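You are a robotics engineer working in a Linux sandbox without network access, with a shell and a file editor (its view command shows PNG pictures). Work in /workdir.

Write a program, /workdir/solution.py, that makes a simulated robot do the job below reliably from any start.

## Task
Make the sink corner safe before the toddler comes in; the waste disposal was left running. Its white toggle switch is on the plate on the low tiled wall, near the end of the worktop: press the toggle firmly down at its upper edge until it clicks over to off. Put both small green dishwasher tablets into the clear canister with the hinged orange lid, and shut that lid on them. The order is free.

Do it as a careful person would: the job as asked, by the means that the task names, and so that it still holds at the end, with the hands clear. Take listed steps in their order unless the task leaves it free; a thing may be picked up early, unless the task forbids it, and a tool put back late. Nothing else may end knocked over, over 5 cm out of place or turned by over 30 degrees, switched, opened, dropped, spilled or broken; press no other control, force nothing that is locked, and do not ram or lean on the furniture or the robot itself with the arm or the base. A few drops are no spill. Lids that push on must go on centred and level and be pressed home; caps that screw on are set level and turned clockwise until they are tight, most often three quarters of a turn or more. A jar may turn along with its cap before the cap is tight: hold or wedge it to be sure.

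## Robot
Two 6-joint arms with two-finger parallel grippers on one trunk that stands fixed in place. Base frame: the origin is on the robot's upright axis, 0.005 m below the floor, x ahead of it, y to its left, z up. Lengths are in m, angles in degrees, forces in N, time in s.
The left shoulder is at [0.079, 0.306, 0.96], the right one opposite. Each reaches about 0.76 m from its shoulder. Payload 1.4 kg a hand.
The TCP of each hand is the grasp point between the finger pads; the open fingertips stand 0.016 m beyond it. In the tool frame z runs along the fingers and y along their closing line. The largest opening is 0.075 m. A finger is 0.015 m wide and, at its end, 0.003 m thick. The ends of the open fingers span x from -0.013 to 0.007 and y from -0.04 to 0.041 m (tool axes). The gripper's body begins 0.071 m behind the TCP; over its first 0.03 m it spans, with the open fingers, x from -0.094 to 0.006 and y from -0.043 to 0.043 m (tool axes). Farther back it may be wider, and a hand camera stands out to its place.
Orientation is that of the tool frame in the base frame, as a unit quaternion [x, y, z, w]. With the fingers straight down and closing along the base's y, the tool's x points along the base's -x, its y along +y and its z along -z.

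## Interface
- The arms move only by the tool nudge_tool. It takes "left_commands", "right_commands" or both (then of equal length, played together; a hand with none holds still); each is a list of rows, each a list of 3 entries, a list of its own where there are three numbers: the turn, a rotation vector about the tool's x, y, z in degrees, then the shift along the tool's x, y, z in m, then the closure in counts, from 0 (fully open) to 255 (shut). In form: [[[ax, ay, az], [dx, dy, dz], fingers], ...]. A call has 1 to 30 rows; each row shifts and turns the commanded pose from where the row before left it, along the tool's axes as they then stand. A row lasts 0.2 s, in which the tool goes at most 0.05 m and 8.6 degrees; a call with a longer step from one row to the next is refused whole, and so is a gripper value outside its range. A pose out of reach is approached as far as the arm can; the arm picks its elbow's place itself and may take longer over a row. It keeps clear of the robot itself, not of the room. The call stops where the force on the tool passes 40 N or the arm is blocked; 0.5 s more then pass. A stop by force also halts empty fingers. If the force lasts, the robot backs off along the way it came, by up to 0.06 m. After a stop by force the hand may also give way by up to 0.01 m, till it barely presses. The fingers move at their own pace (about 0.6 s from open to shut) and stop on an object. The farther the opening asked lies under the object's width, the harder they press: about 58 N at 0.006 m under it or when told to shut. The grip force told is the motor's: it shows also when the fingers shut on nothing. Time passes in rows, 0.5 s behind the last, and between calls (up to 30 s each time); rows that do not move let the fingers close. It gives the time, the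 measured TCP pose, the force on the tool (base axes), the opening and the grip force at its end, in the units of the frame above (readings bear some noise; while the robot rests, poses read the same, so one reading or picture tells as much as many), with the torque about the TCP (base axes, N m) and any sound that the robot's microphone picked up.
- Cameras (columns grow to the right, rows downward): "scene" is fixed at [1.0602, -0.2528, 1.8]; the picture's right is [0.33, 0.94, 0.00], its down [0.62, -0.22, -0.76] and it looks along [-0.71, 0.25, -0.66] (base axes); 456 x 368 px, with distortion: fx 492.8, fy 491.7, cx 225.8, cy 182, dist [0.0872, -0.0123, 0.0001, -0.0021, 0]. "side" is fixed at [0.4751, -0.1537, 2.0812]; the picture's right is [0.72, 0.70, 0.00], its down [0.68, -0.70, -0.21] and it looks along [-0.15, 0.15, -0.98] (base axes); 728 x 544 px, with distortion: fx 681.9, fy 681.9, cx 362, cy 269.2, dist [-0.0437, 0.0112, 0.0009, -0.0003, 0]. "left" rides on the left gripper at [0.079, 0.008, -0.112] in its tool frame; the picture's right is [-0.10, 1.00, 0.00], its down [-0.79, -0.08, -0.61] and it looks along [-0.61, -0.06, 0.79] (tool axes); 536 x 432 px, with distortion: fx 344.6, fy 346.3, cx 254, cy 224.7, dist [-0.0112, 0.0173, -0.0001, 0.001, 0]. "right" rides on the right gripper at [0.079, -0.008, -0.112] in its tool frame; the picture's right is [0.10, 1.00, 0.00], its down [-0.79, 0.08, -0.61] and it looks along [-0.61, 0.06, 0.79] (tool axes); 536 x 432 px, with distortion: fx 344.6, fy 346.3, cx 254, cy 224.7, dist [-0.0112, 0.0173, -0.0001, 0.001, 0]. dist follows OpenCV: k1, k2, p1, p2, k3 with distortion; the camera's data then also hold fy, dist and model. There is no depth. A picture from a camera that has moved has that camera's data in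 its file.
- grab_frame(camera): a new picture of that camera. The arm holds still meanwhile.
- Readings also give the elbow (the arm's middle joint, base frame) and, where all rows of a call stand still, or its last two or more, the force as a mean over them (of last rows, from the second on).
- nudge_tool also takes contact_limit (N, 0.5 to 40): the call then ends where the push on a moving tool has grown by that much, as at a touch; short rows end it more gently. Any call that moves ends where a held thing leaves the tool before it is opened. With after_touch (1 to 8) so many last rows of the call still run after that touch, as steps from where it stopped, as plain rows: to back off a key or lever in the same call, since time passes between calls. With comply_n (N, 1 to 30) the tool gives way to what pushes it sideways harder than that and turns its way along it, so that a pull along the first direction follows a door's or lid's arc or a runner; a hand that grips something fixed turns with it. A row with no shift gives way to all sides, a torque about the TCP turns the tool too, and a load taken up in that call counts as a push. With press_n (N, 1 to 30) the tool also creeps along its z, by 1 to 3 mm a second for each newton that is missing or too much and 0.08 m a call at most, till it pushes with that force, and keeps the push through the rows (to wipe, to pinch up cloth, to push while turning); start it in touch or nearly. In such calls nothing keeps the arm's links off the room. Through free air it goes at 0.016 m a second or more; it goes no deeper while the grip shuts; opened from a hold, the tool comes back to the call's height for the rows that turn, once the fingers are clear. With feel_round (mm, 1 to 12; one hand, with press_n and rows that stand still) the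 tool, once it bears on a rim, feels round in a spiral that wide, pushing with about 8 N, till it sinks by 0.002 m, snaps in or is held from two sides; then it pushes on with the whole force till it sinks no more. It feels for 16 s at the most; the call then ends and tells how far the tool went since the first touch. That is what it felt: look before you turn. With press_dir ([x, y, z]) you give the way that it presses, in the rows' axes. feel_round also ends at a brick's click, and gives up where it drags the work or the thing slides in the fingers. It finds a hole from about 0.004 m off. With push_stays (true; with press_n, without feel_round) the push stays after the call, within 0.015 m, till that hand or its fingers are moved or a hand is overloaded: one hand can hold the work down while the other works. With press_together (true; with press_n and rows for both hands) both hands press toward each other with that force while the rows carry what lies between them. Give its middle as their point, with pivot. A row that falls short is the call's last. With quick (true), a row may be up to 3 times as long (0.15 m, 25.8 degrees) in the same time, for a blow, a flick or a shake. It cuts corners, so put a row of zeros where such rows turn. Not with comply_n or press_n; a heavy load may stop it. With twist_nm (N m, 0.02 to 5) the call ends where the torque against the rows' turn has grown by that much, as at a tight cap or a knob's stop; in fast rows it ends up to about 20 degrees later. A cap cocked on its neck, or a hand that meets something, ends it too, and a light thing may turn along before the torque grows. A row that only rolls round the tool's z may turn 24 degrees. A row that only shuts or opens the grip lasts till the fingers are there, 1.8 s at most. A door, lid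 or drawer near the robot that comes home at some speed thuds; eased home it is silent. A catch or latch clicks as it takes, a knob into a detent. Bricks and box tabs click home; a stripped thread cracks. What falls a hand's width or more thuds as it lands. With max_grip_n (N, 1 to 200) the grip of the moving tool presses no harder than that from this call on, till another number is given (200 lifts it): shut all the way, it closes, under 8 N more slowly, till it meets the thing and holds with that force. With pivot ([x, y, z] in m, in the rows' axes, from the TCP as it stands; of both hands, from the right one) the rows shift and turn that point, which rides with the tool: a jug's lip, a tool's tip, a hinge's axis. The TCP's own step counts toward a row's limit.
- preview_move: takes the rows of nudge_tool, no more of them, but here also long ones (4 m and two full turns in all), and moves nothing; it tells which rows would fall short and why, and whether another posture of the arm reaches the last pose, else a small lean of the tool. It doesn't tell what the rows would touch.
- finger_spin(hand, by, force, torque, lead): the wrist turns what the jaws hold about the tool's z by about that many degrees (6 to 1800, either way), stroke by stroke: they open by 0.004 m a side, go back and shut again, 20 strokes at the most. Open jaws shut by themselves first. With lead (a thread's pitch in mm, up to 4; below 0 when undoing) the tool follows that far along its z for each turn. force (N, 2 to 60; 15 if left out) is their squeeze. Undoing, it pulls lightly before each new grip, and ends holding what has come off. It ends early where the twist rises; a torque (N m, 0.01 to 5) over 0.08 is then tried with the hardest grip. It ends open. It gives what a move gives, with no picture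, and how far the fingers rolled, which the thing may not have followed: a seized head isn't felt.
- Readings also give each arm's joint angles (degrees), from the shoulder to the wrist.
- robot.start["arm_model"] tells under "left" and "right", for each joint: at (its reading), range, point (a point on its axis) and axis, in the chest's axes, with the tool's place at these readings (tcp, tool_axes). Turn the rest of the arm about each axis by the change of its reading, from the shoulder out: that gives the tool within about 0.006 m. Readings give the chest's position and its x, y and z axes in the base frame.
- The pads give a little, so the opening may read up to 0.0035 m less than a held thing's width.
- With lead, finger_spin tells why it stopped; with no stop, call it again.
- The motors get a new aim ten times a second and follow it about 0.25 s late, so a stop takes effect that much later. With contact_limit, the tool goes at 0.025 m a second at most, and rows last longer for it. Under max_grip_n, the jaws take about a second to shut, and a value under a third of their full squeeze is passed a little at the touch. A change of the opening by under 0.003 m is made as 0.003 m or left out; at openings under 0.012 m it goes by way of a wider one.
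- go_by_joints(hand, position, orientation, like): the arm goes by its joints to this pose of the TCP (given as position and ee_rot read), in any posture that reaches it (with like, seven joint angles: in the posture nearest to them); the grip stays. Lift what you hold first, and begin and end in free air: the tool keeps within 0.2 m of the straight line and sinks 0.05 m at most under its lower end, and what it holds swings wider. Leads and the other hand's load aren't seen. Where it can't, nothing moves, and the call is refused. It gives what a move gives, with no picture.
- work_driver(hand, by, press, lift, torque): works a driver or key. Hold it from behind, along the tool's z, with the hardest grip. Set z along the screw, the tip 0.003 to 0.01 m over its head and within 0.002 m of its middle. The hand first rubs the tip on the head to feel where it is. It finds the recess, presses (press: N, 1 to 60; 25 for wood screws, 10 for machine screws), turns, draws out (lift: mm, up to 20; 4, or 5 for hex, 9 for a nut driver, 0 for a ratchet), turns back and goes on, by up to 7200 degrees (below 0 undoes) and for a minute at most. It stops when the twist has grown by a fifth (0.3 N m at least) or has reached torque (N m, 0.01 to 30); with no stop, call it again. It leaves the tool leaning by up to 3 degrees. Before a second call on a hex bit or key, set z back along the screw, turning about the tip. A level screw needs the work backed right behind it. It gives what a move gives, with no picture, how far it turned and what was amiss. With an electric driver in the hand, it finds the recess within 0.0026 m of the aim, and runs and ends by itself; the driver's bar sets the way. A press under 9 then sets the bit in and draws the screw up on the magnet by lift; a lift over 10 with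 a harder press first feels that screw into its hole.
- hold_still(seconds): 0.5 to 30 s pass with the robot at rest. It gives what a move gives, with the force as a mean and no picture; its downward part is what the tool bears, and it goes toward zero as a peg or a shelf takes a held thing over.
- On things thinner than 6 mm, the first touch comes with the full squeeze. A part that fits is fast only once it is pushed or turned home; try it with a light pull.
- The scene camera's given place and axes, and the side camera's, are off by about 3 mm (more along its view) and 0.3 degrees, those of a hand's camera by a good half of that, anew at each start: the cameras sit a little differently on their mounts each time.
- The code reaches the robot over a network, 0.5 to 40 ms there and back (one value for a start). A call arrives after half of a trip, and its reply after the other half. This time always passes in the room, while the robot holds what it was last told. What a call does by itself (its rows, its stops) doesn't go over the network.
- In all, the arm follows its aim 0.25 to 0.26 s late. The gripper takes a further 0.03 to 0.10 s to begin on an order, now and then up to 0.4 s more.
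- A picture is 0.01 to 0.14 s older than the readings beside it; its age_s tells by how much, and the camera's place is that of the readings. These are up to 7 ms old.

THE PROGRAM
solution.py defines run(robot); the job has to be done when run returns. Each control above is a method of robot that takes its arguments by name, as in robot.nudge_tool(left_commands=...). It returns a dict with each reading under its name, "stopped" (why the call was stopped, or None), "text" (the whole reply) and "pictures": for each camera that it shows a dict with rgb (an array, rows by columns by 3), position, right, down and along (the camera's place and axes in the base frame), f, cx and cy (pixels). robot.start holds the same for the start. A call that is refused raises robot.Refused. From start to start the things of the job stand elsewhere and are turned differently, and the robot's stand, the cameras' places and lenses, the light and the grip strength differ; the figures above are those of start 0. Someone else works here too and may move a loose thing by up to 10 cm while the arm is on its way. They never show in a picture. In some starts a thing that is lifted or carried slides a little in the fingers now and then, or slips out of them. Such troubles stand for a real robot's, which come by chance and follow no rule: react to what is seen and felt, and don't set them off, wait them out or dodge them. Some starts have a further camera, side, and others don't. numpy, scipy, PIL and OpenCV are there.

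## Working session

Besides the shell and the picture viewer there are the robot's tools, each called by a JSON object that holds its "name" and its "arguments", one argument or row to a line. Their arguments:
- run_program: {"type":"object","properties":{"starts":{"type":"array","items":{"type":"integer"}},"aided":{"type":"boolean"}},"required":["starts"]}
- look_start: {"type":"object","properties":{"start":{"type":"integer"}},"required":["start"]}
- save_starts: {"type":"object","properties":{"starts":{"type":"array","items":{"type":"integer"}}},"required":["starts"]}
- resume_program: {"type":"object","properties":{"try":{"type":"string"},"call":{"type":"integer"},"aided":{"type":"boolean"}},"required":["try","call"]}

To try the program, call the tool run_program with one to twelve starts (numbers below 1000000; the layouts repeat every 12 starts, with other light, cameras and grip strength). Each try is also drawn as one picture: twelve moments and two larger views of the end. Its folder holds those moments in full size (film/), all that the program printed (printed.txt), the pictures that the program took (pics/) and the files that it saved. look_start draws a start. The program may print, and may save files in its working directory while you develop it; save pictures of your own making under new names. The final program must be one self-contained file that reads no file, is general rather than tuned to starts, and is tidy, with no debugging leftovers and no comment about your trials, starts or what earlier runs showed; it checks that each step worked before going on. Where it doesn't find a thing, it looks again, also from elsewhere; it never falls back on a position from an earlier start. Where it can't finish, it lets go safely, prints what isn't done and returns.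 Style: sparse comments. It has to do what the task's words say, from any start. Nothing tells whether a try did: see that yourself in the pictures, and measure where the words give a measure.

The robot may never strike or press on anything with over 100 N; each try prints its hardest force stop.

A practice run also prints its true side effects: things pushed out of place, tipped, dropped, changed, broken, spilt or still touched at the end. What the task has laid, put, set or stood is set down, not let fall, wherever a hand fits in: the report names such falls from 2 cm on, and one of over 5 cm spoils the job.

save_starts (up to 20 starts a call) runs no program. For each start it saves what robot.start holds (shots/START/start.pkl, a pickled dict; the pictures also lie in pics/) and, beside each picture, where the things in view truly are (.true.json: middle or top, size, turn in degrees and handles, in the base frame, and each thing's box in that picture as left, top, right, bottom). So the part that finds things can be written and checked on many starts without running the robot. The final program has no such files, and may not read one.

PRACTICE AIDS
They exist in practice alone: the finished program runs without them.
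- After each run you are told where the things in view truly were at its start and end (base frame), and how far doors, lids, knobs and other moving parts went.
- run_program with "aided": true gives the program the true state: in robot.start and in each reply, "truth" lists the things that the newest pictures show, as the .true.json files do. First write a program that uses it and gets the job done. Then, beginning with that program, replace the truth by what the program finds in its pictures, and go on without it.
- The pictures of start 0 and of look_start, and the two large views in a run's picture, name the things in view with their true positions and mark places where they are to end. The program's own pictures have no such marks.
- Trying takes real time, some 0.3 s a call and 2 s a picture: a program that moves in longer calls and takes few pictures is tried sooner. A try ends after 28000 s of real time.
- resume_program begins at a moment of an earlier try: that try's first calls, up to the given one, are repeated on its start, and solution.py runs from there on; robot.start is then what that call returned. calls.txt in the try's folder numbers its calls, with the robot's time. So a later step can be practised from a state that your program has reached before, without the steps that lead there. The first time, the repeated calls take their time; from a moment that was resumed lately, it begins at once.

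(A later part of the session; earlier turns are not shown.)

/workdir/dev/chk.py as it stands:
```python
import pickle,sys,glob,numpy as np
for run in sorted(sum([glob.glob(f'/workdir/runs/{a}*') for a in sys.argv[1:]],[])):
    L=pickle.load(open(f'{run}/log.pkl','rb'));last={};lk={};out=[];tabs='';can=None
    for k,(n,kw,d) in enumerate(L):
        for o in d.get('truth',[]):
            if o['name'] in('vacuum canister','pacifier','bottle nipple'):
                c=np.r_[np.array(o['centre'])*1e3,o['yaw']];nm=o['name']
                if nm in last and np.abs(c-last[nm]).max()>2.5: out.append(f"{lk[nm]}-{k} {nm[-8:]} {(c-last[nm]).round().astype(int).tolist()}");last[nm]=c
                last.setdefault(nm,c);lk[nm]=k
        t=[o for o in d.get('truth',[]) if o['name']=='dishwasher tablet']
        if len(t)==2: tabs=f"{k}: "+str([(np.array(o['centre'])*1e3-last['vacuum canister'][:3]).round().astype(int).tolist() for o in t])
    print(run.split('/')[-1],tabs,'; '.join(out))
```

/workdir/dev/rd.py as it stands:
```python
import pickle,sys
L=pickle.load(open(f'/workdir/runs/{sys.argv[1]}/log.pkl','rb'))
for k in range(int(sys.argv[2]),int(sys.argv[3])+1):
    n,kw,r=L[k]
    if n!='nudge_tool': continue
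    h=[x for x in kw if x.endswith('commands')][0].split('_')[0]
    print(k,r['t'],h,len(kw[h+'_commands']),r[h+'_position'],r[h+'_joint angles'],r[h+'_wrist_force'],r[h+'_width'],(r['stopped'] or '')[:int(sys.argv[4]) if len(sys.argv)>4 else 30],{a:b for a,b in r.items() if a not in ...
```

{"name": "run_program", "arguments": {
  "starts": [103417,158902,207775,264110,319583,377124,425868,481339,536071,592646],
  "aided": true
}}

```text
start 103417: the program ran to its end; ended at 338 s after 231 calls; force stops 0; side effects: none; picture: runs/022_start103417/film.png
truly, at the start (base frame, m): disposal switch middle [0.772, -0.047, 1.033], turned to 40.0 degrees (shut 0.0, open 40.0); dishwasher tablet middle [0.472, 0.307, 0.921], turned -165.0 degrees; vacuum canister middle [0.521, 0.079, 0.963], turned -47.0 degrees; dishwasher tablet middle [0.328, 0.228, 0.921], turned 80.0 degrees; vacuum canister lid middle [0.583, 0.138, 1.075], turned to 100.0 degrees (shut 0.0, open 100.0); dishwasher start button middle [0.328, 0.242, 0.79], slid to -0.0 (shut 0.0, open 0.002); dishwasher program dial middle [0.503, 0.458, 0.796], turned to 0.0 degrees (shut 0.0, open 240.0); drying mat middle [0.57, 0.17, 0.917], its own corners [[0.771, 0.243, 0.919], [0.619, 0.369, 0.918], [0.384, 0.11, 0.917], [0.527, -0.014, 0.917]], 93% lying open; vacuum indicator peg middle [0.569, 0.174, 1.102], slid to -0.0 (shut 0.0, open 0.01); pacifier middle [0.692, 0.26, 0.938], turned 163.0 degrees; vacuum canister pump middle [0.636, 0.188, 1.05], slid to -0.0 (shut 0.0, open 0.03); tea box middle [0.538, -0.729, 0.869], turned -130.0 degrees
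truly, at the end (base frame, m): disposal switch middle [0.772, -0.047, 1.025], turned to -0.0 degrees (shut 0.0, open 40.0); dishwasher tablet middle [0.519, 0.079, 0.933], turned 136.0 degrees; vacuum canister middle [0.521, 0.078, 0.963], turned -47.0 degrees; dishwasher tablet middle [0.521, 0.085, 0.948], turned 131.0 degrees; vacuum canister lid middle [0.518, 0.076, 1.018], turned to -0.0 degrees (shut 0.0, open 100.0); vacuum indicator peg middle [0.471, 0.081, 1.027], slid to -0.0 (shut 0.0, open 0.01); vacuum canister pump middle [0.525, 0.083, 1.094], slid to -0.0 (shut 0.0, open 0.03); drying mat middle [0.57, 0.17, 0.917], its own corners [[0.771, 0.243, 0.919], [0.619, 0.369, 0.918], [0.384, 0.109, 0.917], [0.527, -0.015, 0.917]], 93% lying open; vacuum canister release button middle [0.52, 0.029, 1.024], slid to -0.0 (shut 0.0, open 0.004); dishwasher program dial middle [0.503, 0.458, 0.796], turned to 0.0 degrees (shut 0.0, open 240.0); pacifier middle [0.692, 0.26, 0.938], turned 163.0 degrees
truly, parts that move: disposal switch turns from 0 (shut) to 40 (open) degrees: 40 at the start, -0 to 40 on the way, -0 at the end; vacuum canister lid turns from 0 (shut) to 100 (open) degrees: 100 at the start, -0 to 100 on the way, -0 at the end; dishwasher start button slides from 0 (shut) to 2 (open) mm: -0 at the start, -0 to -0 on the way, -0 at the end; dishwasher program dial turns from 0 (shut) to 240 (open) degrees: 0 at the start, 0 to 0 on the way, 0 at the end; vacuum indicator peg slides from 0 (shut) to 10 (open) mm: -0 at the start, -0 to -0 on the way, -0 at the end; vacuum canister pump slides from 0 (shut) to 30 (open) mm: -0 at the start, -0 to -0 on the way, -0 at the end; vacuum canister release button slides from 0 (shut) to 4 (open) mm: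 -0 at the start, -0 to -0 on the way, -0 at the end; dishwasher power button slides from 0 (shut) to 2 (open) mm: -0 at the start, -0 to -0 on the way, -0 at the end
   heard 76 click
   heard 207 thud

start 158902: the program ran to its end; ended at 312 s after 200 calls; force stops 0; side effects: none; picture: runs/022_start158902/film.png
truly, at the start (base frame, m): disposal switch middle [0.553, -0.251, 1.039], turned to 40.0 degrees (shut 0.0, open 40.0); dishwasher tablet middle [0.666, 0.255, 0.927], turned 126.0 degrees; vacuum canister middle [0.498, -0.039, 0.968], turned -121.0 degrees; dishwasher tablet middle [0.562, 0.265, 0.927], turned -40.0 degrees; vacuum canister lid middle [0.574, -0.089, 1.075], turned to 100.0 degrees (shut 0.0, open 100.0); dishwasher start button middle [0.436, 0.265, 0.796], slid to -0.0 (shut 0.0, open 0.002); shelf riser middle [0.492, -0.425, 1.235], turned 95.0 degrees; drying mat middle [0.57, 0.047, 0.923], its own corners [[0.762, -0.049, 0.924], [0.755, 0.152, 0.925], [0.377, 0.133, 0.923], [0.4, -0.068, 0.923]], 100% lying open; medicine basket middle [0.492, -0.425, 1.397], turned 95.0 degrees; pill bottle middle [0.477, -0.384, 1.37], turned 110.0 degrees; pill bottle middle [0.477, -0.431, 1.387], turned 95.0 degrees; travel tumbler middle [0.634, -0.433, 1.23], turned 95.0 degrees
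truly, at the end (base frame, m): disposal switch middle [0.553, -0.251, 1.031], turned to -0.0 degrees (shut 0.0, open 40.0); dishwasher tablet middle [0.496, -0.044, 0.952], turned 137.0 degrees; vacuum canister middle [0.497, -0.038, 0.968], turned -121.0 degrees; dishwasher tablet middle [0.501, -0.049, 0.937], turned -25.0 degrees; vacuum canister lid middle [0.495, -0.039, 1.023], turned to -0.0 degrees (shut 0.0, open 100.0); vacuum canister release button middle [0.451, -0.054, 1.029], slid to -0.0 (shut 0.0, open 0.004); vacuum canister pump middle [0.506, -0.047, 1.098], slid to -0.0 (shut 0.0, open 0.03); vacuum indicator peg middle [0.488, 0.007, 1.033], slid to -0.0 (shut 0.0, open 0.01); shelf riser middle [0.492, -0.425, 1.235], turned 95.0 degrees; drying mat middle [0.57, 0.047, 0.923], its own corners [[0.762, -0.049, 0.924], [0.755, 0.152, 0.925], [0.377, 0.133, 0.923], [0.399, -0.068, 0.923]], 100% lying open; pill bottle middle [0.477, -0.384, 1.37], turned 110.0 degrees; medicine basket middle [0.492, -0.425, 1.397], turned 95.0 degrees; pill bottle middle [0.477, -0.431, 1.387], turned 95.0 degrees; pill bottle middle [0.522, -0.38, 1.377], turned 116.0 degrees; pill bottle cap middle [0.477, -0.384, 1.407], turned 110.0 degrees; travel tumbler middle [0.634, -0.433, 1.23], turned 95.0 degrees
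truly, parts that move: disposal switch turns from 0 (shut) to 40 (open) degrees: 40 at the start, -0 to 40 on the way, -0 at the end; vacuum canister lid turns from 0 (shut) to 100 (open) degrees: 100 at the start, -0 to 100 on the way, -0 at the end; dishwasher start button slides from 0 (shut) to 2 (open) mm: -0 at the start, -0 to -0 on the way, -0 at the end; dishwasher program dial turns from 0 (shut) to 240 (open) degrees: 0 at the start, 0 to 0 on the way, 0 at the end; vacuum indicator peg slides from 0 (shut) to 10 (open) mm: -0 at the start, -0 to -0 on the way, -0 at the end; vacuum canister release button slides from 0 (shut) to 4 (open) mm: -0 at the start, -0 to -0 on the way, -0 at the end; vacuum canister pump slides from 0 (shut) to 30 (open) mm: -0 at the start, -0 to -0 on the way, -0 at the end; dishwasher power button slides from 0 (shut) to 2 (open) mm: -0 at the start, -0 to -0 on the way, -0 at the end
   heard 60 click
   heard 179 thud

start 207775: the program ran to its end; ended at 309 s after 197 calls; force stops 0; side effects: none; picture: runs/022_start207775/film.png
truly, at the start (base frame, m): disposal switch middle [0.495, -0.325, 1.037], turned to 40.0 degrees (shut 0.0, open 40.0); dishwasher tablet middle [0.699, 0.192, 0.925], turned 121.0 degrees; vacuum canister middle [0.452, -0.011, 0.966], turned -153.0 degrees; dishwasher tablet middle [0.507, 0.179, 0.925], turned -119.0 degrees; vacuum canister lid middle [0.492, -0.089, 1.076], turned to 100.0 degrees (shut 0.0, open 100.0); dishwasher start button middle [0.395, 0.195, 0.794], slid to -0.0 (shut 0.0, open 0.002); shelf riser middle [0.429, -0.497, 1.233], turned 93.0 degrees; medicine basket middle [0.429, -0.497, 1.395], turned 93.0 degrees; pill bottle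 middle [0.415, -0.455, 1.368], turned 108.0 degrees; travel tumbler middle [0.57, -0.509, 1.228], turned 93.0 degrees; cocoa tin middle [-0.106, -0.641, 1.028], turned -149.0 degrees; pill bottle middle [0.413, -0.502, 1.385], turned 93.0 degrees; pill bottle middle [0.458, -0.5, 1.37], turned 118.0 degrees; pill bottle middle [0.461, -0.453, 1.375], turned 114.0 degrees; drink flask middle [0.528, -0.667, 1.25], turned 93.0 degrees; drying mat middle [0.519, -0.027, 0.921], its own corners [[0.717, -0.112, 0.923], [0.693, 0.08, 0.922], [0.347, 0.069, 0.921], [0.342, -0.128, 0.921]], 94% lying open
truly, at the end (base frame, m): disposal switch middle [0.495, -0.325, 1.029], turned to -0.0 degrees (shut 0.0, open 40.0); dishwasher tablet middle [0.432, 0.006, 0.943], turned 130.0 degrees; vacuum canister middle [0.452, -0.01, 0.966], turned -153.0 degrees; dishwasher tablet middle [0.465, -0.005, 0.936], turned -144.0 degrees; vacuum canister lid middle [0.451, -0.008, 1.021], turned to -0.0 degrees (shut 0.0, open 100.0); vacuum canister pump middle [0.456, -0.018, 1.096], slid to -0.0 (shut 0.0, open 0.03); vacuum indicator peg middle [0.469, 0.035, 1.03], slid to -0.0 (shut 0.0, open 0.01); vacuum canister release button middle [0.405, 0.003, 1.028], slid to -0.0 (shut 0.0, open 0.004); dishwasher start button middle [0.395, 0.195, 0.794], slid to -0.0 (shut 0.0, open 0.002); pill bottle middle [0.415, -0.455, 1.368], turned 108.0 degrees; shelf riser middle [0.429, -0.497, 1.233], turned 93.0 degrees; pill bottle middle [0.461, -0.453, 1.375], turned 114.0 degrees; pill bottle cap middle [0.415, -0.455, 1.405], turned 108.0 degrees; medicine basket middle [0.429, -0.497, 1.395], turned 93.0 degrees; pill bottle middle [0.413, -0.502, 1.385], turned 93.0 degrees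; pill bottle cap middle [0.461, -0.453, 1.42], turned 114.0 degrees
truly, parts that move: disposal switch turns from 0 (shut) to 40 (open) degrees: 40 at the start, -0 to 40 on the way, -0 at the end; vacuum canister lid turns from 0 (shut) to 100 (open) degrees: 100 at the start, -0 to 100 on the way, -0 at the end; dishwasher start button slides from 0 (shut) to 2 (open) mm: -0 at the start, -0 to -0 on the way, -0 at the end; vacuum canister pump slides from 0 (shut) to 30 (open) mm: -0 at the start, -0 to -0 on the way, -0 at the end; dishwasher program dial turns from 0 (shut) to 240 (open) degrees: 0 at the start, 0 to 0 on the way, 0 at the end; dishwasher power button slides from 0 (shut) to 2 (open) mm: -0 at the start, -0 to -0 on the way, -0 at the end; vacuum canister release button slides from 0 (shut) to 4 (open) mm: -0 at the start, -0 to -0 on the way, -0 at the end; vacuum indicator peg slides from 0 (shut) to 10 (open) mm: -0 at the start, -0 to -0 on the way, -0 at the end
   heard 62 click
   heard 179 thud

start 264110: the program ran to its end; ended at 374 s after 237 calls; force stops 0; side effects: none; picture: runs/022_start264110/film.png
truly, at the start (base frame, m): disposal switch middle [0.77, -0.394, 1.027], turned to 40.0 degrees (shut 0.0, open 40.0); dishwasher tablet middle [0.601, 0.136, 0.916], turned 21.0 degrees; vacuum canister middle [0.587, -0.134, 0.957], turned 33.0 degrees; dishwasher tablet middle [0.49, -0.054, 0.916], turned 129.0 degrees; vacuum canister lid middle [0.539, -0.061, 1.066], turned to 100.0 degrees (shut 0.0, open 100.0); drying mat middle [0.608, -0.143, 0.911], its own corners [[0.819, -0.11, 0.914], [0.702, 0.045, 0.913], [0.401, -0.175, 0.911], [0.527, -0.333, 0.911]], 100% lying open;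 vacuum canister pump middle [0.5, 0.0, 1.04], slid to -0.0 (shut 0.0, open 0.03); vacuum indicator peg middle [0.501, -0.068, 1.094], slid to -0.0 (shut 0.0, open 0.01); vacuum canister release button middle [0.562, -0.031, 1.094], slid to -0.0 (shut 0.0, open 0.004)
truly, at the end (base frame, m): disposal switch middle [0.77, -0.394, 1.019], turned to -0.0 degrees (shut 0.0, open 40.0); dishwasher tablet middle [0.593, -0.154, 0.926], turned 26.0 degrees; vacuum canister middle [0.587, -0.135, 0.957], turned 33.0 degrees; dishwasher tablet middle [0.631, -0.14, 0.926], turned -151.0 degrees; vacuum canister lid middle [0.589, -0.137, 1.011], turned to -0.0 degrees (shut 0.0, open 100.0); vacuum indicator peg middle [0.575, -0.182, 1.021], slid to -0.0 (shut 0.0, open 0.01); vacuum canister pump middle [0.582, -0.127, 1.087], slid to -0.0 (shut 0.0, open 0.03); vacuum canister release button middle [0.635, -0.143, 1.018], slid to -0.0 (shut 0.0, open 0.004); drying mat middle [0.608, -0.143, 0.911], its own corners [[0.819, -0.11, 0.914], [0.702, 0.045, 0.913], [0.401, -0.175, 0.911], [0.527, -0.333, 0.911]], 100% lying open; dishwasher program dial middle [0.581, 0.146, 0.79], turned to 0.0 degrees (shut 0.0, open 240.0)
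truly, parts that move: disposal switch turns from 0 (shut) to 40 (open) degrees: 40 at the start, -0 to 40 on the way, -0 at the end; vacuum canister lid turns from 0 (shut) to 100 (open) degrees: 100 at the start, -0 to 100 on the way, -0 at the end; vacuum canister pump slides from 0 (shut) to 30 (open) mm: -0 at the start, -0 to -0 on the way, -0 at the end; vacuum indicator peg slides from 0 (shut) to 10 (open) mm: -0 at the start, -0 to -0 on the way, -0 at the end; vacuum canister release button slides from 0 (shut) to 4 (open) mm: -0 at the start, -0 to -0 on the way, -0 at the end; dishwasher program dial turns from 0 (shut) to 240 (open) degrees: 0 at the start, 0 to 0 on the way, 0 at the end
   heard 70 click
   heard 220 thud

start 319583: the program ran to its end; ended at 327 s after 216 calls; force stops 0; side effects: none; picture: runs/022_start319583/film.png
truly, at the start (base frame, m): disposal switch middle [0.815, -0.121, 1.026], turned to 40.0 degrees (shut 0.0, open 40.0); dishwasher tablet middle [0.585, 0.37, 0.915], turned -165.0 degrees; vacuum canister middle [0.542, 0.03, 0.956], turned 134.0 degrees; dishwasher tablet middle [0.478, 0.155, 0.915], turned 170.0 degrees; vacuum canister lid middle [0.478, -0.032, 1.065], turned to 100.0 degrees (shut 0.0, open 100.0); vacuum canister pump middle [0.427, -0.082, 1.039], slid to -0.0 (shut 0.0, open 0.03); vacuum indicator peg middle [0.493, -0.068, 1.093], slid to -0.0 (shut 0.0, open 0.01); vacuum canister release button middle [0.444, -0.015, 1.093], slid to -0.0 (shut 0.0, open 0.004); drying mat middle [0.629, 0.116, 0.91], its own corners [[0.837, 0.172, 0.912], [0.702, 0.311, 0.912], [0.442, 0.059, 0.91], [0.56, -0.075, 0.91]], 95% lying open
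truly, at the end (base frame, m): disposal switch middle [0.815, -0.121, 1.018], turned to -0.0 degrees (shut 0.0, open 40.0); dishwasher tablet middle [0.557, 0.036, 0.925], turned 136.0 degrees; vacuum canister middle [0.542, 0.03, 0.956], turned 134.0 degrees; dishwasher tablet middle [0.557, 0.033, 0.94], turned 148.0 degrees; vacuum canister lid middle [0.544, 0.032, 1.01], turned to -0.0 degrees (shut 0.0, open 100.0); vacuum canister release button middle [0.54, 0.079, 1.017], slid to -0.0 (shut 0.0, open 0.004); vacuum canister pump middle [0.535, 0.024, 1.086], slid to -0.0 (shut 0.0, open 0.03); vacuum indicator peg middle [0.591, 0.027, 1.02], slid to -0.0 (shut 0.0, open 0.01); drying mat middle [0.629, 0.116, 0.91], its own corners [[0.839, 0.168, 0.912], [0.701, 0.312, 0.912], [0.441, 0.059, 0.91], [0.559, -0.075, 0.911]], 96% lying open; pacifier middle [0.763, 0.194, 0.932], turned 143.0 degrees
truly, parts that move: disposal switch turns from 0 (shut) to 40 (open) degrees: 40 at the start, -0 to 40 on the way, -0 at the end; vacuum canister lid turns from 0 (shut) to 100 (open) degrees: 100 at the start, -0 to 100 on the way, -0 at the end; vacuum canister pump slides from 0 (shut) to 30 (open) mm: -0 at the start, -0 to -0 on the way, -0 at the end; vacuum indicator peg slides from 0 (shut) to 10 (open) mm: -0 at the start, -0 to -0 on the way, -0 at the end; vacuum canister release button slides from 0 (shut) to 4 (open) mm: -0 at the start, -0 to -0 on the way, -0 at the end; dishwasher program dial turns from 0 (shut) to 240 (open) degrees: 0 at the start, 0 to 0 on the way, 0 at the end; dishwasher power button slides from 0 (shut) to 2 (open) mm: -0 at the start, -0 to -0 on the way, -0 at the end
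   heard 72 click
   heard 192 thud

start 377124: the program ran to its end; ended at 329 s after 213 calls; force stops 0; side effects: none; picture: runs/022_start377124/film.png
truly, at the start (base frame, m): disposal switch middle [0.476, -0.261, 1.037], turned to 40.0 degrees (shut 0.0, open 40.0); dishwasher tablet middle [0.588, 0.18, 0.925], turned 57.0 degrees; vacuum canister middle [0.454, 0.03, 0.967], turned 20.0 degrees; dishwasher tablet middle [0.514, 0.233, 0.925], turned -48.0 degrees; vacuum canister lid middle [0.424, 0.112, 1.076], turned to 100.0 degrees (shut 0.0, open 100.0); dishwasher start button middle [0.398, 0.263, 0.794], slid to -0.0 (shut 0.0, open 0.002); vacuum canister pump middle [0.399, 0.179, 1.05], slid to -0.0 (shut 0.0, open 0.03); vacuum canister release button middle [0.453, 0.136, 1.104], slid to -0.0 (shut 0.0, open 0.004); vacuum indicator peg middle [0.385, 0.113, 1.104], slid to -0.0 (shut 0.0, open 0.01); drying mat middle [0.51, 0.042, 0.921], its own corners [[0.694, -0.065, 0.923], [0.7, 0.125, 0.922], [0.336, 0.143, 0.921], [0.325, -0.045, 0.921]], 97% lying open; tea box middle [-0.19, -0.539, 0.873], turned -178.0 degrees
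truly, at the end (base frame, m): disposal switch middle [0.476, -0.261, 1.029], turned to -0.0 degrees (shut 0.0, open 40.0); dishwasher tablet middle [0.474, 0.007, 0.951], turned 80.0 degrees; vacuum canister middle [0.454, 0.029, 0.967], turned 20.0 degrees; dishwasher tablet middle [0.461, 0.011, 0.936], turned 18.0 degrees; vacuum canister lid middle [0.455, 0.026, 1.021], turned to -0.0 degrees (shut 0.0, open 100.0); vacuum indicator peg middle [0.432, -0.014, 1.031], slid to -0.0 (shut 0.0, open 0.01); vacuum canister pump middle [0.451, 0.038, 1.096], slid to -0.0 (shut 0.0, open 0.03); vacuum canister release button middle [0.499, 0.011, 1.028], slid to -0.0 (shut 0.0, open 0.004); drying mat middle [0.51, 0.042, 0.921], its own corners [[0.694, -0.071, 0.923], [0.701, 0.128, 0.922], [0.337, 0.143, 0.921], [0.325, -0.046, 0.921]], 97% lying open; dishwasher start button middle [0.398, 0.263, 0.794], slid to -0.0 (shut 0.0, open 0.002); pacifier middle [0.66, 0.008, 0.942], turned 88.0 degrees; bottle nipple middle [0.68, -0.172, 0.945], turned 91.0 degrees; plastic cup middle [0.775, -0.08, 1.014], turned 91.0 degrees; shelf riser middle [0.403, -0.429, 1.233], turned 91.0 degrees; pill bottle middle [0.39, -0.387, 1.368], turned 106.0 degrees; pill bottle middle [0.436, -0.387, 1.375], turned 112.0 degrees
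truly, parts that move: disposal switch turns from 0 (shut) to 40 (open) degrees: 40 at the start, -0 to 40 on the way, -0 at the end; vacuum canister lid turns from 0 (shut) to 100 (open) degrees: 100 at the start, -0 to 100 on the way, -0 at the end; dishwasher start button slides from 0 (shut) to 2 (open) mm: -0 at the start, -0 to -0 on the way, -0 at the end; vacuum canister pump slides from 0 (shut) to 30 (open) mm: -0 at the start, -0 to -0 on the way, -0 at the end; vacuum canister release button slides from 0 (shut) to 4 (open) mm: -0 at the start, -0 to -0 on the way, -0 at the end; vacuum indicator peg slides from 0 (shut) to 10 (open) mm: -0 at the start, -0 to -0 on the way, -0 at the end; dishwasher program dial turns from 0 (shut) to 240 (open) degrees: 0 at the start, 0 to 0 on the way, 0 at the end; dishwasher power button slides from 0 (shut) to 2 (open) mm: -0 at the start, -0 to -0 on the way, -0 at the end
   heard 71 click
   heard 196 thud

start 425868: the program ran to its end; ended at 326 s after 214 calls; force stops 0; side effects: none; picture: runs/022_start425868/film.png
truly, at the start (base frame, m): disposal switch middle [0.476, -0.261, 1.032], turned to 40.0 degrees (shut 0.0, open 40.0); dishwasher tablet middle [0.588, 0.18, 0.92], turned 57.0 degrees; vacuum canister middle [0.454, 0.03, 0.962], turned 20.0 degrees; dishwasher tablet middle [0.514, 0.233, 0.92], turned -48.0 degrees; vacuum canister lid middle [0.424, 0.112, 1.071], turned to 100.0 degrees (shut 0.0, open 100.0); dishwasher start button middle [0.398, 0.263, 0.789], slid to -0.0 (shut 0.0, open 0.002); vacuum canister pump middle [0.399, 0.179, 1.045], slid to -0.0 (shut 0.0, open 0.03); dishwasher program dial middle [0.676, 0.275, 0.795], turned to 0.0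 degrees (shut 0.0, open 240.0); vacuum canister release button middle [0.453, 0.136, 1.099], slid to -0.0 (shut 0.0, open 0.004); vacuum indicator peg middle [0.385, 0.113, 1.099], slid to -0.0 (shut 0.0, open 0.01); drying mat middle [0.51, 0.042, 0.916], its own corners [[0.694, -0.065, 0.918], [0.7, 0.125, 0.918], [0.336, 0.143, 0.916], [0.325, -0.045, 0.916]], 97% lying open; dishwasher power button middle [0.734, 0.266, 0.789], slid to -0.0 (shut 0.0, open 0.002); tea box middle [-0.19, -0.539, 0.868], turned -178.0 degrees
truly, at the end (base frame, m): disposal switch middle [0.476, -0.261, 1.024], turned to -0.0 degrees (shut 0.0, open 40.0); dishwasher tablet middle [0.469, 0.006, 0.946], turned 97.0 degrees; vacuum canister middle [0.454, 0.029, 0.962], turned 20.0 degrees; dishwasher tablet middle [0.46, 0.01, 0.931], turned 19.0 degrees; vacuum canister lid middle [0.455, 0.026, 1.016], turned to -0.0 degrees (shut 0.0, open 100.0); vacuum indicator peg middle [0.432, -0.014, 1.026], slid to -0.0 (shut 0.0, open 0.01); vacuum canister pump middle [0.451, 0.038, 1.092], slid to -0.0 (shut 0.0, open 0.03); vacuum canister release button middle [0.499, 0.011, 1.023], slid to -0.0 (shut 0.0, open 0.004); drying mat middle [0.51, 0.042, 0.916], its own corners [[0.694, -0.071, 0.918], [0.701, 0.128, 0.918], [0.337, 0.143, 0.916], [0.325, -0.045, 0.916]], 97% lying open; dishwasher start button middle [0.398, 0.263, 0.789], slid to -0.0 (shut 0.0, open 0.002); pacifier middle [0.66, 0.008, 0.938], turned 89.0 degrees; bottle nipple middle [0.68, -0.172, 0.94], turned 91.0 degrees; plastic cup middle [0.775, -0.08, 1.009], turned 91.0 degrees; pill bottle middle [0.39, -0.387, 1.363], turned 106.0 degrees; shelf riser middle [0.403, -0.429, 1.228], turned 91.0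 degrees; pill bottle middle [0.436, -0.387, 1.37], turned 112.0 degrees
truly, parts that move: disposal switch turns from 0 (shut) to 40 (open) degrees: 40 at the start, -0 to 40 on the way, -0 at the end; vacuum canister lid turns from 0 (shut) to 100 (open) degrees: 100 at the start, -0 to 100 on the way, -0 at the end; dishwasher start button slides from 0 (shut) to 2 (open) mm: -0 at the start, -0 to -0 on the way, -0 at the end; vacuum canister pump slides from 0 (shut) to 30 (open) mm: -0 at the start, -0 to -0 on the way, -0 at the end; dishwasher program dial turns from 0 (shut) to 240 (open) degrees: 0 at the start, 0 to 0 on the way, 0 at the end; vacuum canister release button slides from 0 (shut) to 4 (open) mm: -0 at the start, -0 to -0 on the way, -0 at the end; vacuum indicator peg slides from 0 (shut) to 10 (open) mm: -0 at the start, -0 to -0 on the way, -0 at the end; dishwasher power button slides from 0 (shut) to 2 (open) mm: -0 at the start, -0 to -0 on the way, -0 at the end
   heard 73 click
   heard 197 thud

start 481339: the program ran to its end; ended at 312 s after 200 calls; force stops 0; side effects: none; picture: runs/022_start481339/film.png
truly, at the start (base frame, m): disposal switch middle [0.495, -0.325, 1.034], turned to 40.0 degrees (shut 0.0, open 40.0); dishwasher tablet middle [0.699, 0.192, 0.922], turned 121.0 degrees; vacuum canister middle [0.452, -0.011, 0.963], turned -153.0 degrees; dishwasher tablet middle [0.507, 0.179, 0.922], turned -119.0 degrees; vacuum canister lid middle [0.492, -0.089, 1.073], turned to 100.0 degrees (shut 0.0, open 100.0); dishwasher start button middle [0.395, 0.195, 0.791], slid to -0.0 (shut 0.0, open 0.002); shelf riser middle [0.429, -0.497, 1.229], turned 93.0 degrees; medicine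 basket middle [0.429, -0.497, 1.391], turned 93.0 degrees; pill bottle middle [0.415, -0.455, 1.364], turned 108.0 degrees; travel tumbler middle [0.57, -0.509, 1.225], turned 93.0 degrees; drying mat middle [0.519, -0.027, 0.918], its own corners [[0.717, -0.112, 0.92], [0.693, 0.08, 0.919], [0.347, 0.069, 0.917], [0.342, -0.128, 0.918]], 94% lying open; vacuum canister release button middle [0.466, -0.116, 1.101], slid to -0.0 (shut 0.0, open 0.004); vacuum canister pump middle [0.525, -0.153, 1.047], slid to -0.0 (shut 0.0, open 0.03); dishwasher program dial middle [0.673, 0.218, 0.797], turned to 0.0 degrees (shut 0.0, open 240.0)
truly, at the end (base frame, m): disposal switch middle [0.495, -0.325, 1.025], turned to -0.0 degrees (shut 0.0, open 40.0); dishwasher tablet middle [0.458, -0.005, 0.948], turned 120.0 degrees; vacuum canister middle [0.452, -0.01, 0.963], turned -153.0 degrees; dishwasher tablet middle [0.463, 0.002, 0.933], turned -152.0 degrees; vacuum canister lid middle [0.451, -0.008, 1.018], turned to -0.0 degrees (shut 0.0, open 100.0); vacuum canister pump middle [0.456, -0.018, 1.093], slid to -0.0 (shut 0.0, open 0.03); vacuum indicator peg middle [0.469, 0.036, 1.027], slid to -0.0 (shut 0.0, open 0.01); pill bottle middle [0.415, -0.455, 1.364], turned 108.0 degrees; shelf riser middle [0.429, -0.497, 1.229], turned 93.0 degrees; medicine basket middle [0.429, -0.497, 1.391], turned 93.0 degrees; travel tumbler middle [0.57, -0.509, 1.225], turned 93.0 degrees; drying mat middle [0.518, -0.026, 0.918], its own corners [[0.717, -0.112, 0.92], [0.693, 0.08, 0.919], [0.346, 0.069, 0.917], [0.342, -0.128, 0.918]], 94% lying open
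truly, parts that move: disposal switch turns from 0 (shut) to 40 (open) degrees: 40 at the start, -0 to 40 on the way, -0 at the end; vacuum canister lid turns from 0 (shut) to 100 (open) degrees: 100 at the start, -0 to 100 on the way, -0 at the end; dishwasher start button slides from 0 (shut) to 2 (open) mm: -0 at the start, -0 to -0 on the way, -0 at the end; vacuum canister release button slides from 0 (shut) to 4 (open) mm: -0 at the start, -0 to -0 on the way, -0 at the end; vacuum canister pump slides from 0 (shut) to 30 (open) mm: -0 at the start, -0 to -0 on the way, -0 at the end; dishwasher program dial turns from 0 (shut) to 240 (open) degrees: 0 at the start, 0 to 0 on the way, 0 at the end; vacuum indicator peg slides from 0 (shut) to 10 (open) mm: -0 at the start, -0 to -0 on the way, -0 at the end; dishwasher power button slides from 0 (shut) to 2 (open) mm: -0 at the start, -0 to -0 on the way, -0 at the end
   heard 65 click
   heard 182 thud

start 536071: the program ran to its end; ended at 311 s after 199 calls; force stops 0; side effects: none; picture: runs/022_start536071/film.png
truly, at the start (base frame, m): disposal switch middle [0.495, -0.325, 1.024], turned to 40.0 degrees (shut 0.0, open 40.0); dishwasher tablet middle [0.699, 0.192, 0.913], turned 121.0 degrees; vacuum canister middle [0.451, -0.013, 0.954], turned -154.0 degrees; dishwasher tablet middle [0.507, 0.179, 0.913], turned -119.0 degrees; vacuum canister lid middle [0.49, -0.091, 1.063], turned to 100.0 degrees (shut 0.0, open 100.0); dishwasher start button middle [0.395, 0.195, 0.781], slid to -0.0 (shut 0.0, open 0.002); dishwasher program dial middle [0.673, 0.218, 0.787], turned to 0.0 degrees (shut 0.0, open 240.0); drying mat middle [0.519, -0.026, 0.909], its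 own corners [[0.714, -0.116, 0.91], [0.694, 0.078, 0.91], [0.345, 0.067, 0.908], [0.346, -0.131, 0.908]], 94% lying open; dishwasher power button middle [0.731, 0.212, 0.781], slid to -0.0 (shut 0.0, open 0.002); pacifier middle [0.66, -0.046, 0.928], turned 96.0 degrees; tea box middle [-0.158, -0.631, 0.86], turned -176.0 degrees
truly, at the end (base frame, m): disposal switch middle [0.495, -0.325, 1.016], turned to -0.0 degrees (shut 0.0, open 40.0); dishwasher tablet middle [0.453, -0.005, 0.938], turned 129.0 degrees; vacuum canister middle [0.45, -0.012, 0.954], turned -154.0 degrees; dishwasher tablet middle [0.456, -0.005, 0.923], turned -144.0 degrees; vacuum canister lid middle [0.449, -0.009, 1.008], turned to -0.0 degrees (shut 0.0, open 100.0); vacuum canister pump middle [0.454, -0.02, 1.084], slid to -0.0 (shut 0.0, open 0.03); vacuum canister release button middle [0.404, 0.002, 1.015], slid to -0.0 (shut 0.0, open 0.004); vacuum indicator peg middle [0.468, 0.033, 1.018], slid to -0.0 (shut 0.0, open 0.01); dishwasher start button middle [0.395, 0.195, 0.781], slid to -0.0 (shut 0.0, open 0.002); pill bottle middle [0.415, -0.455, 1.355], turned 108.0 degrees; pill bottle middle [0.461, -0.453, 1.363], turned 114.0 degrees; shelf riser middle [0.429, -0.497, 1.22], turned 93.0 degrees; pill bottle cap middle [0.415, -0.455, 1.392], turned 108.0 degrees; medicine basket middle [0.429, -0.497, 1.382], turned 93.0 degrees; pill bottle cap middle [0.461, -0.453, 1.407], turned 114.0 degrees; pill bottle middle [0.413, -0.502, 1.373], turned 93.0 degrees
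truly, parts that move: disposal switch turns from 0 (shut) to 40 (open) degrees: 40 at the start, -0 to 40 on the way, -0 at the end; vacuum canister lid turns from 0 (shut) to 100 (open) degrees: 100 at the start, -0 to 100 on the way, -0 at the end; dishwasher start button slides from 0 (shut) to 2 (open) mm: -0 at the start, -0 to -0 on the way, -0 at the end; dishwasher program dial turns from 0 (shut) to 240 (open) degrees: 0 at the start, 0 to 0 on the way, 0 at the end; dishwasher power button slides from 0 (shut) to 2 (open) mm: -0 at the start, -0 to -0 on the way, -0 at the end; vacuum canister pump slides from 0 (shut) to 30 (open) mm: -0 at the start, -0 to -0 on the way, -0 at the end; vacuum canister release button slides from 0 (shut) to 4 (open) mm: -0 at the start, -0 to -0 on the way, -0 at the end; vacuum indicator peg slides from 0 (shut) to 10 (open) mm: -0 at the start, -0 to -0 on the way, -0 at the end
   heard 65 click
   heard 181 thud

start 592646: the program ran to its end; ended at 417 s after 269 calls; force stops 0; side effects: none; picture: runs/022_start592646/film.png
truly, at the start (base frame, m): disposal switch middle [0.77, -0.394, 1.031], turned to 40.0 degrees (shut 0.0, open 40.0); dishwasher tablet middle [0.601, 0.136, 0.919], turned 21.0 degrees; vacuum canister middle [0.587, -0.134, 0.96], turned 33.0 degrees; dishwasher tablet middle [0.49, -0.054, 0.919], turned 129.0 degrees; vacuum canister lid middle [0.539, -0.061, 1.07], turned to 100.0 degrees (shut 0.0, open 100.0); dishwasher program dial middle [0.581, 0.146, 0.794], turned to 0.0 degrees (shut 0.0, open 240.0); drying mat middle [0.608, -0.143, 0.915], its own corners [[0.819, -0.11, 0.917], [0.701, 0.045, 0.916], [0.401, -0.176, 0.915], [0.527, -0.333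, 0.915]], 100% lying open; vacuum canister pump middle [0.5, 0.0, 1.044], slid to -0.0 (shut 0.0, open 0.03); vacuum indicator peg middle [0.501, -0.068, 1.097], slid to -0.0 (shut 0.0, open 0.01); vacuum canister release button middle [0.563, -0.031, 1.098], slid to -0.0 (shut 0.0, open 0.004)
truly, at the end (base frame, m): disposal switch middle [0.77, -0.394, 1.023], turned to -0.0 degrees (shut 0.0, open 40.0); dishwasher tablet middle [0.627, -0.135, 0.93], turned 13.0 degrees; vacuum canister middle [0.587, -0.135, 0.96], turned 33.0 degrees; dishwasher tablet middle [0.583, -0.15, 0.93], turned -178.0 degrees; vacuum canister lid middle [0.589, -0.137, 1.015], turned to -0.0 degrees (shut 0.0, open 100.0); vacuum indicator peg middle [0.575, -0.182, 1.024], slid to -0.0 (shut 0.0, open 0.01); vacuum canister pump middle [0.582, -0.127, 1.09], slid to -0.0 (shut 0.0, open 0.03); vacuum canister release button middle [0.635, -0.143, 1.022], slid to -0.0 (shut 0.0, open 0.004); drying mat middle [0.608, -0.143, 0.915], its own corners [[0.819, -0.11, 0.917], [0.701, 0.045, 0.916], [0.401, -0.176, 0.915], [0.527, -0.333, 0.915]], 100% lying open; dishwasher program dial middle [0.581, 0.146, 0.794], turned to 0.0 degrees (shut 0.0, open 240.0)
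truly, parts that move: disposal switch turns from 0 (shut) to 40 (open) degrees: 40 at the start, -0 to 40 on the way, -0 at the end; vacuum canister lid turns from 0 (shut) to 100 (open) degrees: 100 at the start, -0 to 100 on the way, -0 at the end; dishwasher program dial turns from 0 (shut) to 240 (open) degrees: 0 at the start, 0 to 0 on the way, 0 at the end; vacuum canister pump slides from 0 (shut) to 30 (open) mm: -0 at the start, -0 to -0 on the way, -0 at the end; vacuum indicator peg slides from 0 (shut) to 10 (open) mm: -0 at the start, -0 to -0 on the way, -0 at the end; vacuum canister release button slides from 0 (shut) to 4 (open) mm: -0 at the start, -0 to -0 on the way, -0 at the end
   heard 74 click
store_tablets: the hand does not get down far enough
store_tablets: the hand does not get down far enough
   heard 252 thud
```

```bash
cd /workdir; python3 dev/chk.py 022; grep -n -B14 -A16 "far enough" runs/022_start592646/notes.txt | grep -v "tablet?" | cut -c1-190 | head -70
```

```text
022_start103417 231: [[-2, 0, -30], [0, 6, -15]] 
022_start158902 200: [[-2, -5, -16], [3, -10, -31]] 
022_start207775 197: [[-20, 17, -23], [13, 6, -30]] 
022_start264110 237: [[6, -20, -31], [44, -6, -31]] 
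022_start319583 216: [[15, 6, -31], [15, 3, -16]] 191-192 pacifier [12, -1, 2, 5]
022_start377124 213: [[20, -23, -16], [7, -19, -31]] 124-125 pacifier [8, 1, 0, -4]
022_start425868 214: [[15, -24, -16], [6, -20, -31]] 126-127 pacifier [8, 1, 0, -2]
022_start481339 200: [[6, 6, -15], [11, 13, -30]] 
022_start536071 199: [[2, 8, -16], [5, 8, -31]] 
022_start592646 269: [[40, -1, -30], [-4, -16, -30]] 
68-160   252   settled [-2, 1, 1] trim 0.0
69-162   252   see room NO sup 0 sh 0.00 sur 0 [0.]
70-162   252   see canister ok sup 55 sh 0.48 sur 0 [55.  0.] at [25, 323, -23] yaw -7 lid 100.0 err [4, -4, 1] truelid 100.0
71-165   259   settled [1, 0, 0] trim [-0.2 -1.   0.2 -0.6  0.4 -0.5]
72-171   267   settled [0, 0, 1] trim [-0.1  0.1 -0.2  0.5 -0.6  0.3]
73-174   271   grip right 0 25.5 true tablet in tool [-3, -8, 18]
74-176   277 plan Deposit right 1.6 [2.544, -0.092, -0.257, 0.015, -0.006, 0.022, -0.473, -0.297] [0.  0.4 0.4 0.  0.6 0.7 0.6 0.5 0.  0.2]
75-176   277 route right [31, 22] 28 40
76-197   304   see room NO sup 17 sh 0.70 sur 0 [17.]
77-197   304   see canister ok sup 68 sh 0.45 sur 0 [55. 13.] at [25, 323, -23] yaw -7 lid 99.9 err [4, -4, 1] truelid 100.0
78-197   304 observed True loose [] stored [[29, 312, -100]]
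79-197   304   grip right 0 25.2 true tablet in tool [9, 1, 11]
80-197   304   settled [-1, 0, 1] trim 0.0
81-203   312   settled [1, 0, -1] trim [-0.1 -0.2 -0.6  0.2 -0.2  0.1]
82:205   320 PRINT store_tablets: the hand does not get down far enough
83-205   320 plan Deposit right 1.6 [2.537, -0.098, -0.259, 0.015, -0.006, 0.023, -0.449, -0.283] [0.  0.4 0.4 0.  0.5 0.7 0.6 0.5 0.  0.2]
84-210   324   see room NO sup 15 sh 0.70 sur 0 [15.]
85-210   324   see canister ok sup 65 sh 0.45 sur 0 [54. 11.] at [25, 323, -23] yaw -7 lid 99.9 err [5, -4, 0] truelid 100.0
86-210   324 observed True loose [] stored [[29, 312, -100]]
87-210   324   grip right 0 24.8 true tablet in tool [10, 0, 13]
88-215   330   settled [0, -1, 5] trim [-0.1 -0.7 -0.9  0.6 -0.3 -0.3]
89-219   336   settled [1, 0, -1] trim [ 0.2  0.9 -0.5  0.1  0.3  0.1]
90:221   343 PRINT store_tablets: the hand does not get down far enough
91-221   343 plan Deposit right 1.6 [2.539, -0.096, -0.264, 0.015, -0.006, 0.022, -0.451, -0.291] [0.  0.4 0.3 0.  0.6 0.7 0.6 0.5 0.  0.2]
92-226   348   see room NO sup 15 sh 0.70 sur 0 [15.]
93-226   348   see canister ok sup 63 sh 0.45 sur 0 [54.  9.] at [25, 323, -23] yaw -7 lid 99.9 err [5, -5, 0] truelid 100.0
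94-226   348 observed True loose [] stored [[29, 312, -100]]
95-226   348   grip right 0 24.8 true tablet in tool [10, 0, 13]
96-228   350   settled [1, 0, 2] trim [-0.2 -1.4  0.1 -0.  -0.4 -0.5]
97-231   355   settled [0, 0, 0] trim [ 0.1  0.7 -0.3 -0.1  0.1  0.2]
98-233   360   grip right 42 42.0 true tablet in tool [31, 6, 12]
99-235   365   grip right 60 59.8 
100-237   365   see room NO sup 10 sh 0.81 sur 0 [10.]
101-237   365   see canister ok sup 62 sh 0.47 sur 0 [55.  7.] at [25, 323, -23] yaw -8 lid 100.0 err [5, -5, 0] truelid 100.0
```

```bash
cd /workdir && python3 dev/rd.py 022_start592646 196 234 | cut -c1-130 | grep -v " right 2 "; grep "plan Grasp right" runs/022_start592646/notes.txt | cut -c1-160; ls runs/022_start592646/pics | grep "right.png" | tail -12 | tr '\n' ' '
```

```text
198 307.0 right 11 [0.5668, -0.1629, 1.0064] [14.5, 37.3, 0.0, 52.8, 55.8, 84.1, -14.9] [-0.9, -1.6, 1.8] 0.0248  {}
204 315.4 right 15 [0.595, -0.1468, 0.9753] [15.4, 42.3, 0.0, 52.6, 48.5, 84.2, -14.2] [-6.0, -1.3, 1.4] 0.0248  {}
205 319.5 right 18 [0.5468, -0.1742, 1.0423] [13.7, 34.7, 0.0, 48.3, 63.7, 83.8, -15.4] [6.2, 2.0, 0.4] 0.0248  {}
207 322.8 right 6 [0.5471, -0.173, 1.0471] [13.8, 34.8, 0.0, 47.1, 64.3, 83.4, -15.6] [-1.9, 0.3, -1.4] 0.0248  {}
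216 332.7 right 11 [0.5671, -0.1622, 1.0179] [14.3, 36.2, 0.0, 52.5, 55.6, 83.2, -15.6] [0.1, -0.2, 1.5] 0.0248  {}
220 339.1 right 15 [0.5981, -0.146, 0.9746] [15.3, 42.0, 0.0, 53.8, 46.5, 84.1, -14.5] [-6.4, -2.9, 2.9] 0.0248  {}
221 343.4 right 19 [0.5492, -0.1714, 1.0341] [14.0, 35.9, 0.0, 48.0, 63.5, 83.8, -15.3] [-1.9, -0.4, -3.1] 0.0248  {}
223 347.0 right 8 [0.5476, -0.1739, 1.0384] [13.8, 35.5, 0.0, 47.7, 64.2, 83.9, -15.7] [1.1, 1.9, -2.8] 0.0248  {}
229 353.1 right 11 [0.5658, -0.1644, 1.0193] [14.2, 35.6, 0.0, 53.4, 55.3, 83.3, -16.1] [0.4, -0.9, 1.4] 0.0248  {}
232 358.5 right 15 [0.5973, -0.1471, 0.971] [15.3, 42.4, 0.0, 53.6, 47.1, 84.3, -14.7] [-4.7, -1.1, 2.0] 0.0248  {}
233 359.8 right 3 [0.5956, -0.1467, 0.9623] [15.4, 43.1, 0.0, 53.9, 47.2, 84.3, -14.7] [-1.9, -2.0, 1.1] 0.042  {}
234 363.9 right 18 [0.55, -0.1736, 1.0348] [13.7, 35.9, 0.0, 47.9, 63.6, 83.5, -15.7] [0.9, 1.1, -1.4] 0.042  {}
 80   131 plan Grasp right 0.4 [-3.21, 1.112, 0.001, -0.001, 1.073] [0.1 0.1 0.  0.  0.  0.1 0.1 0.  0.1 0.4 0.  0.  0.4 0.1 0.2]
 80   131 plan Grasp right 1.2 [-2.807, 1.318, -0.002, -0.001, 1.097] [0.  0.  0.  0.2 0.  0.1 0.7 0.  0.1 0.5 0.1 0.  0.6 0.  0. ]
146   229 plan Grasp right 1.2 [3.47, 1.318, -0.007, -0.001, 1.091] [0.1 0.  0.  0.2 0.  0.1 0.7 0.  0.1 0.5 0.2 0.  0.6 0.  0. ]
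152_right.png 165_right.png 181_right.png 185_right.png 192_right.png 217_right.png 230_right.png 247_right.png 258_right.png 269_right.png 276_right.png 284_right.png 
```

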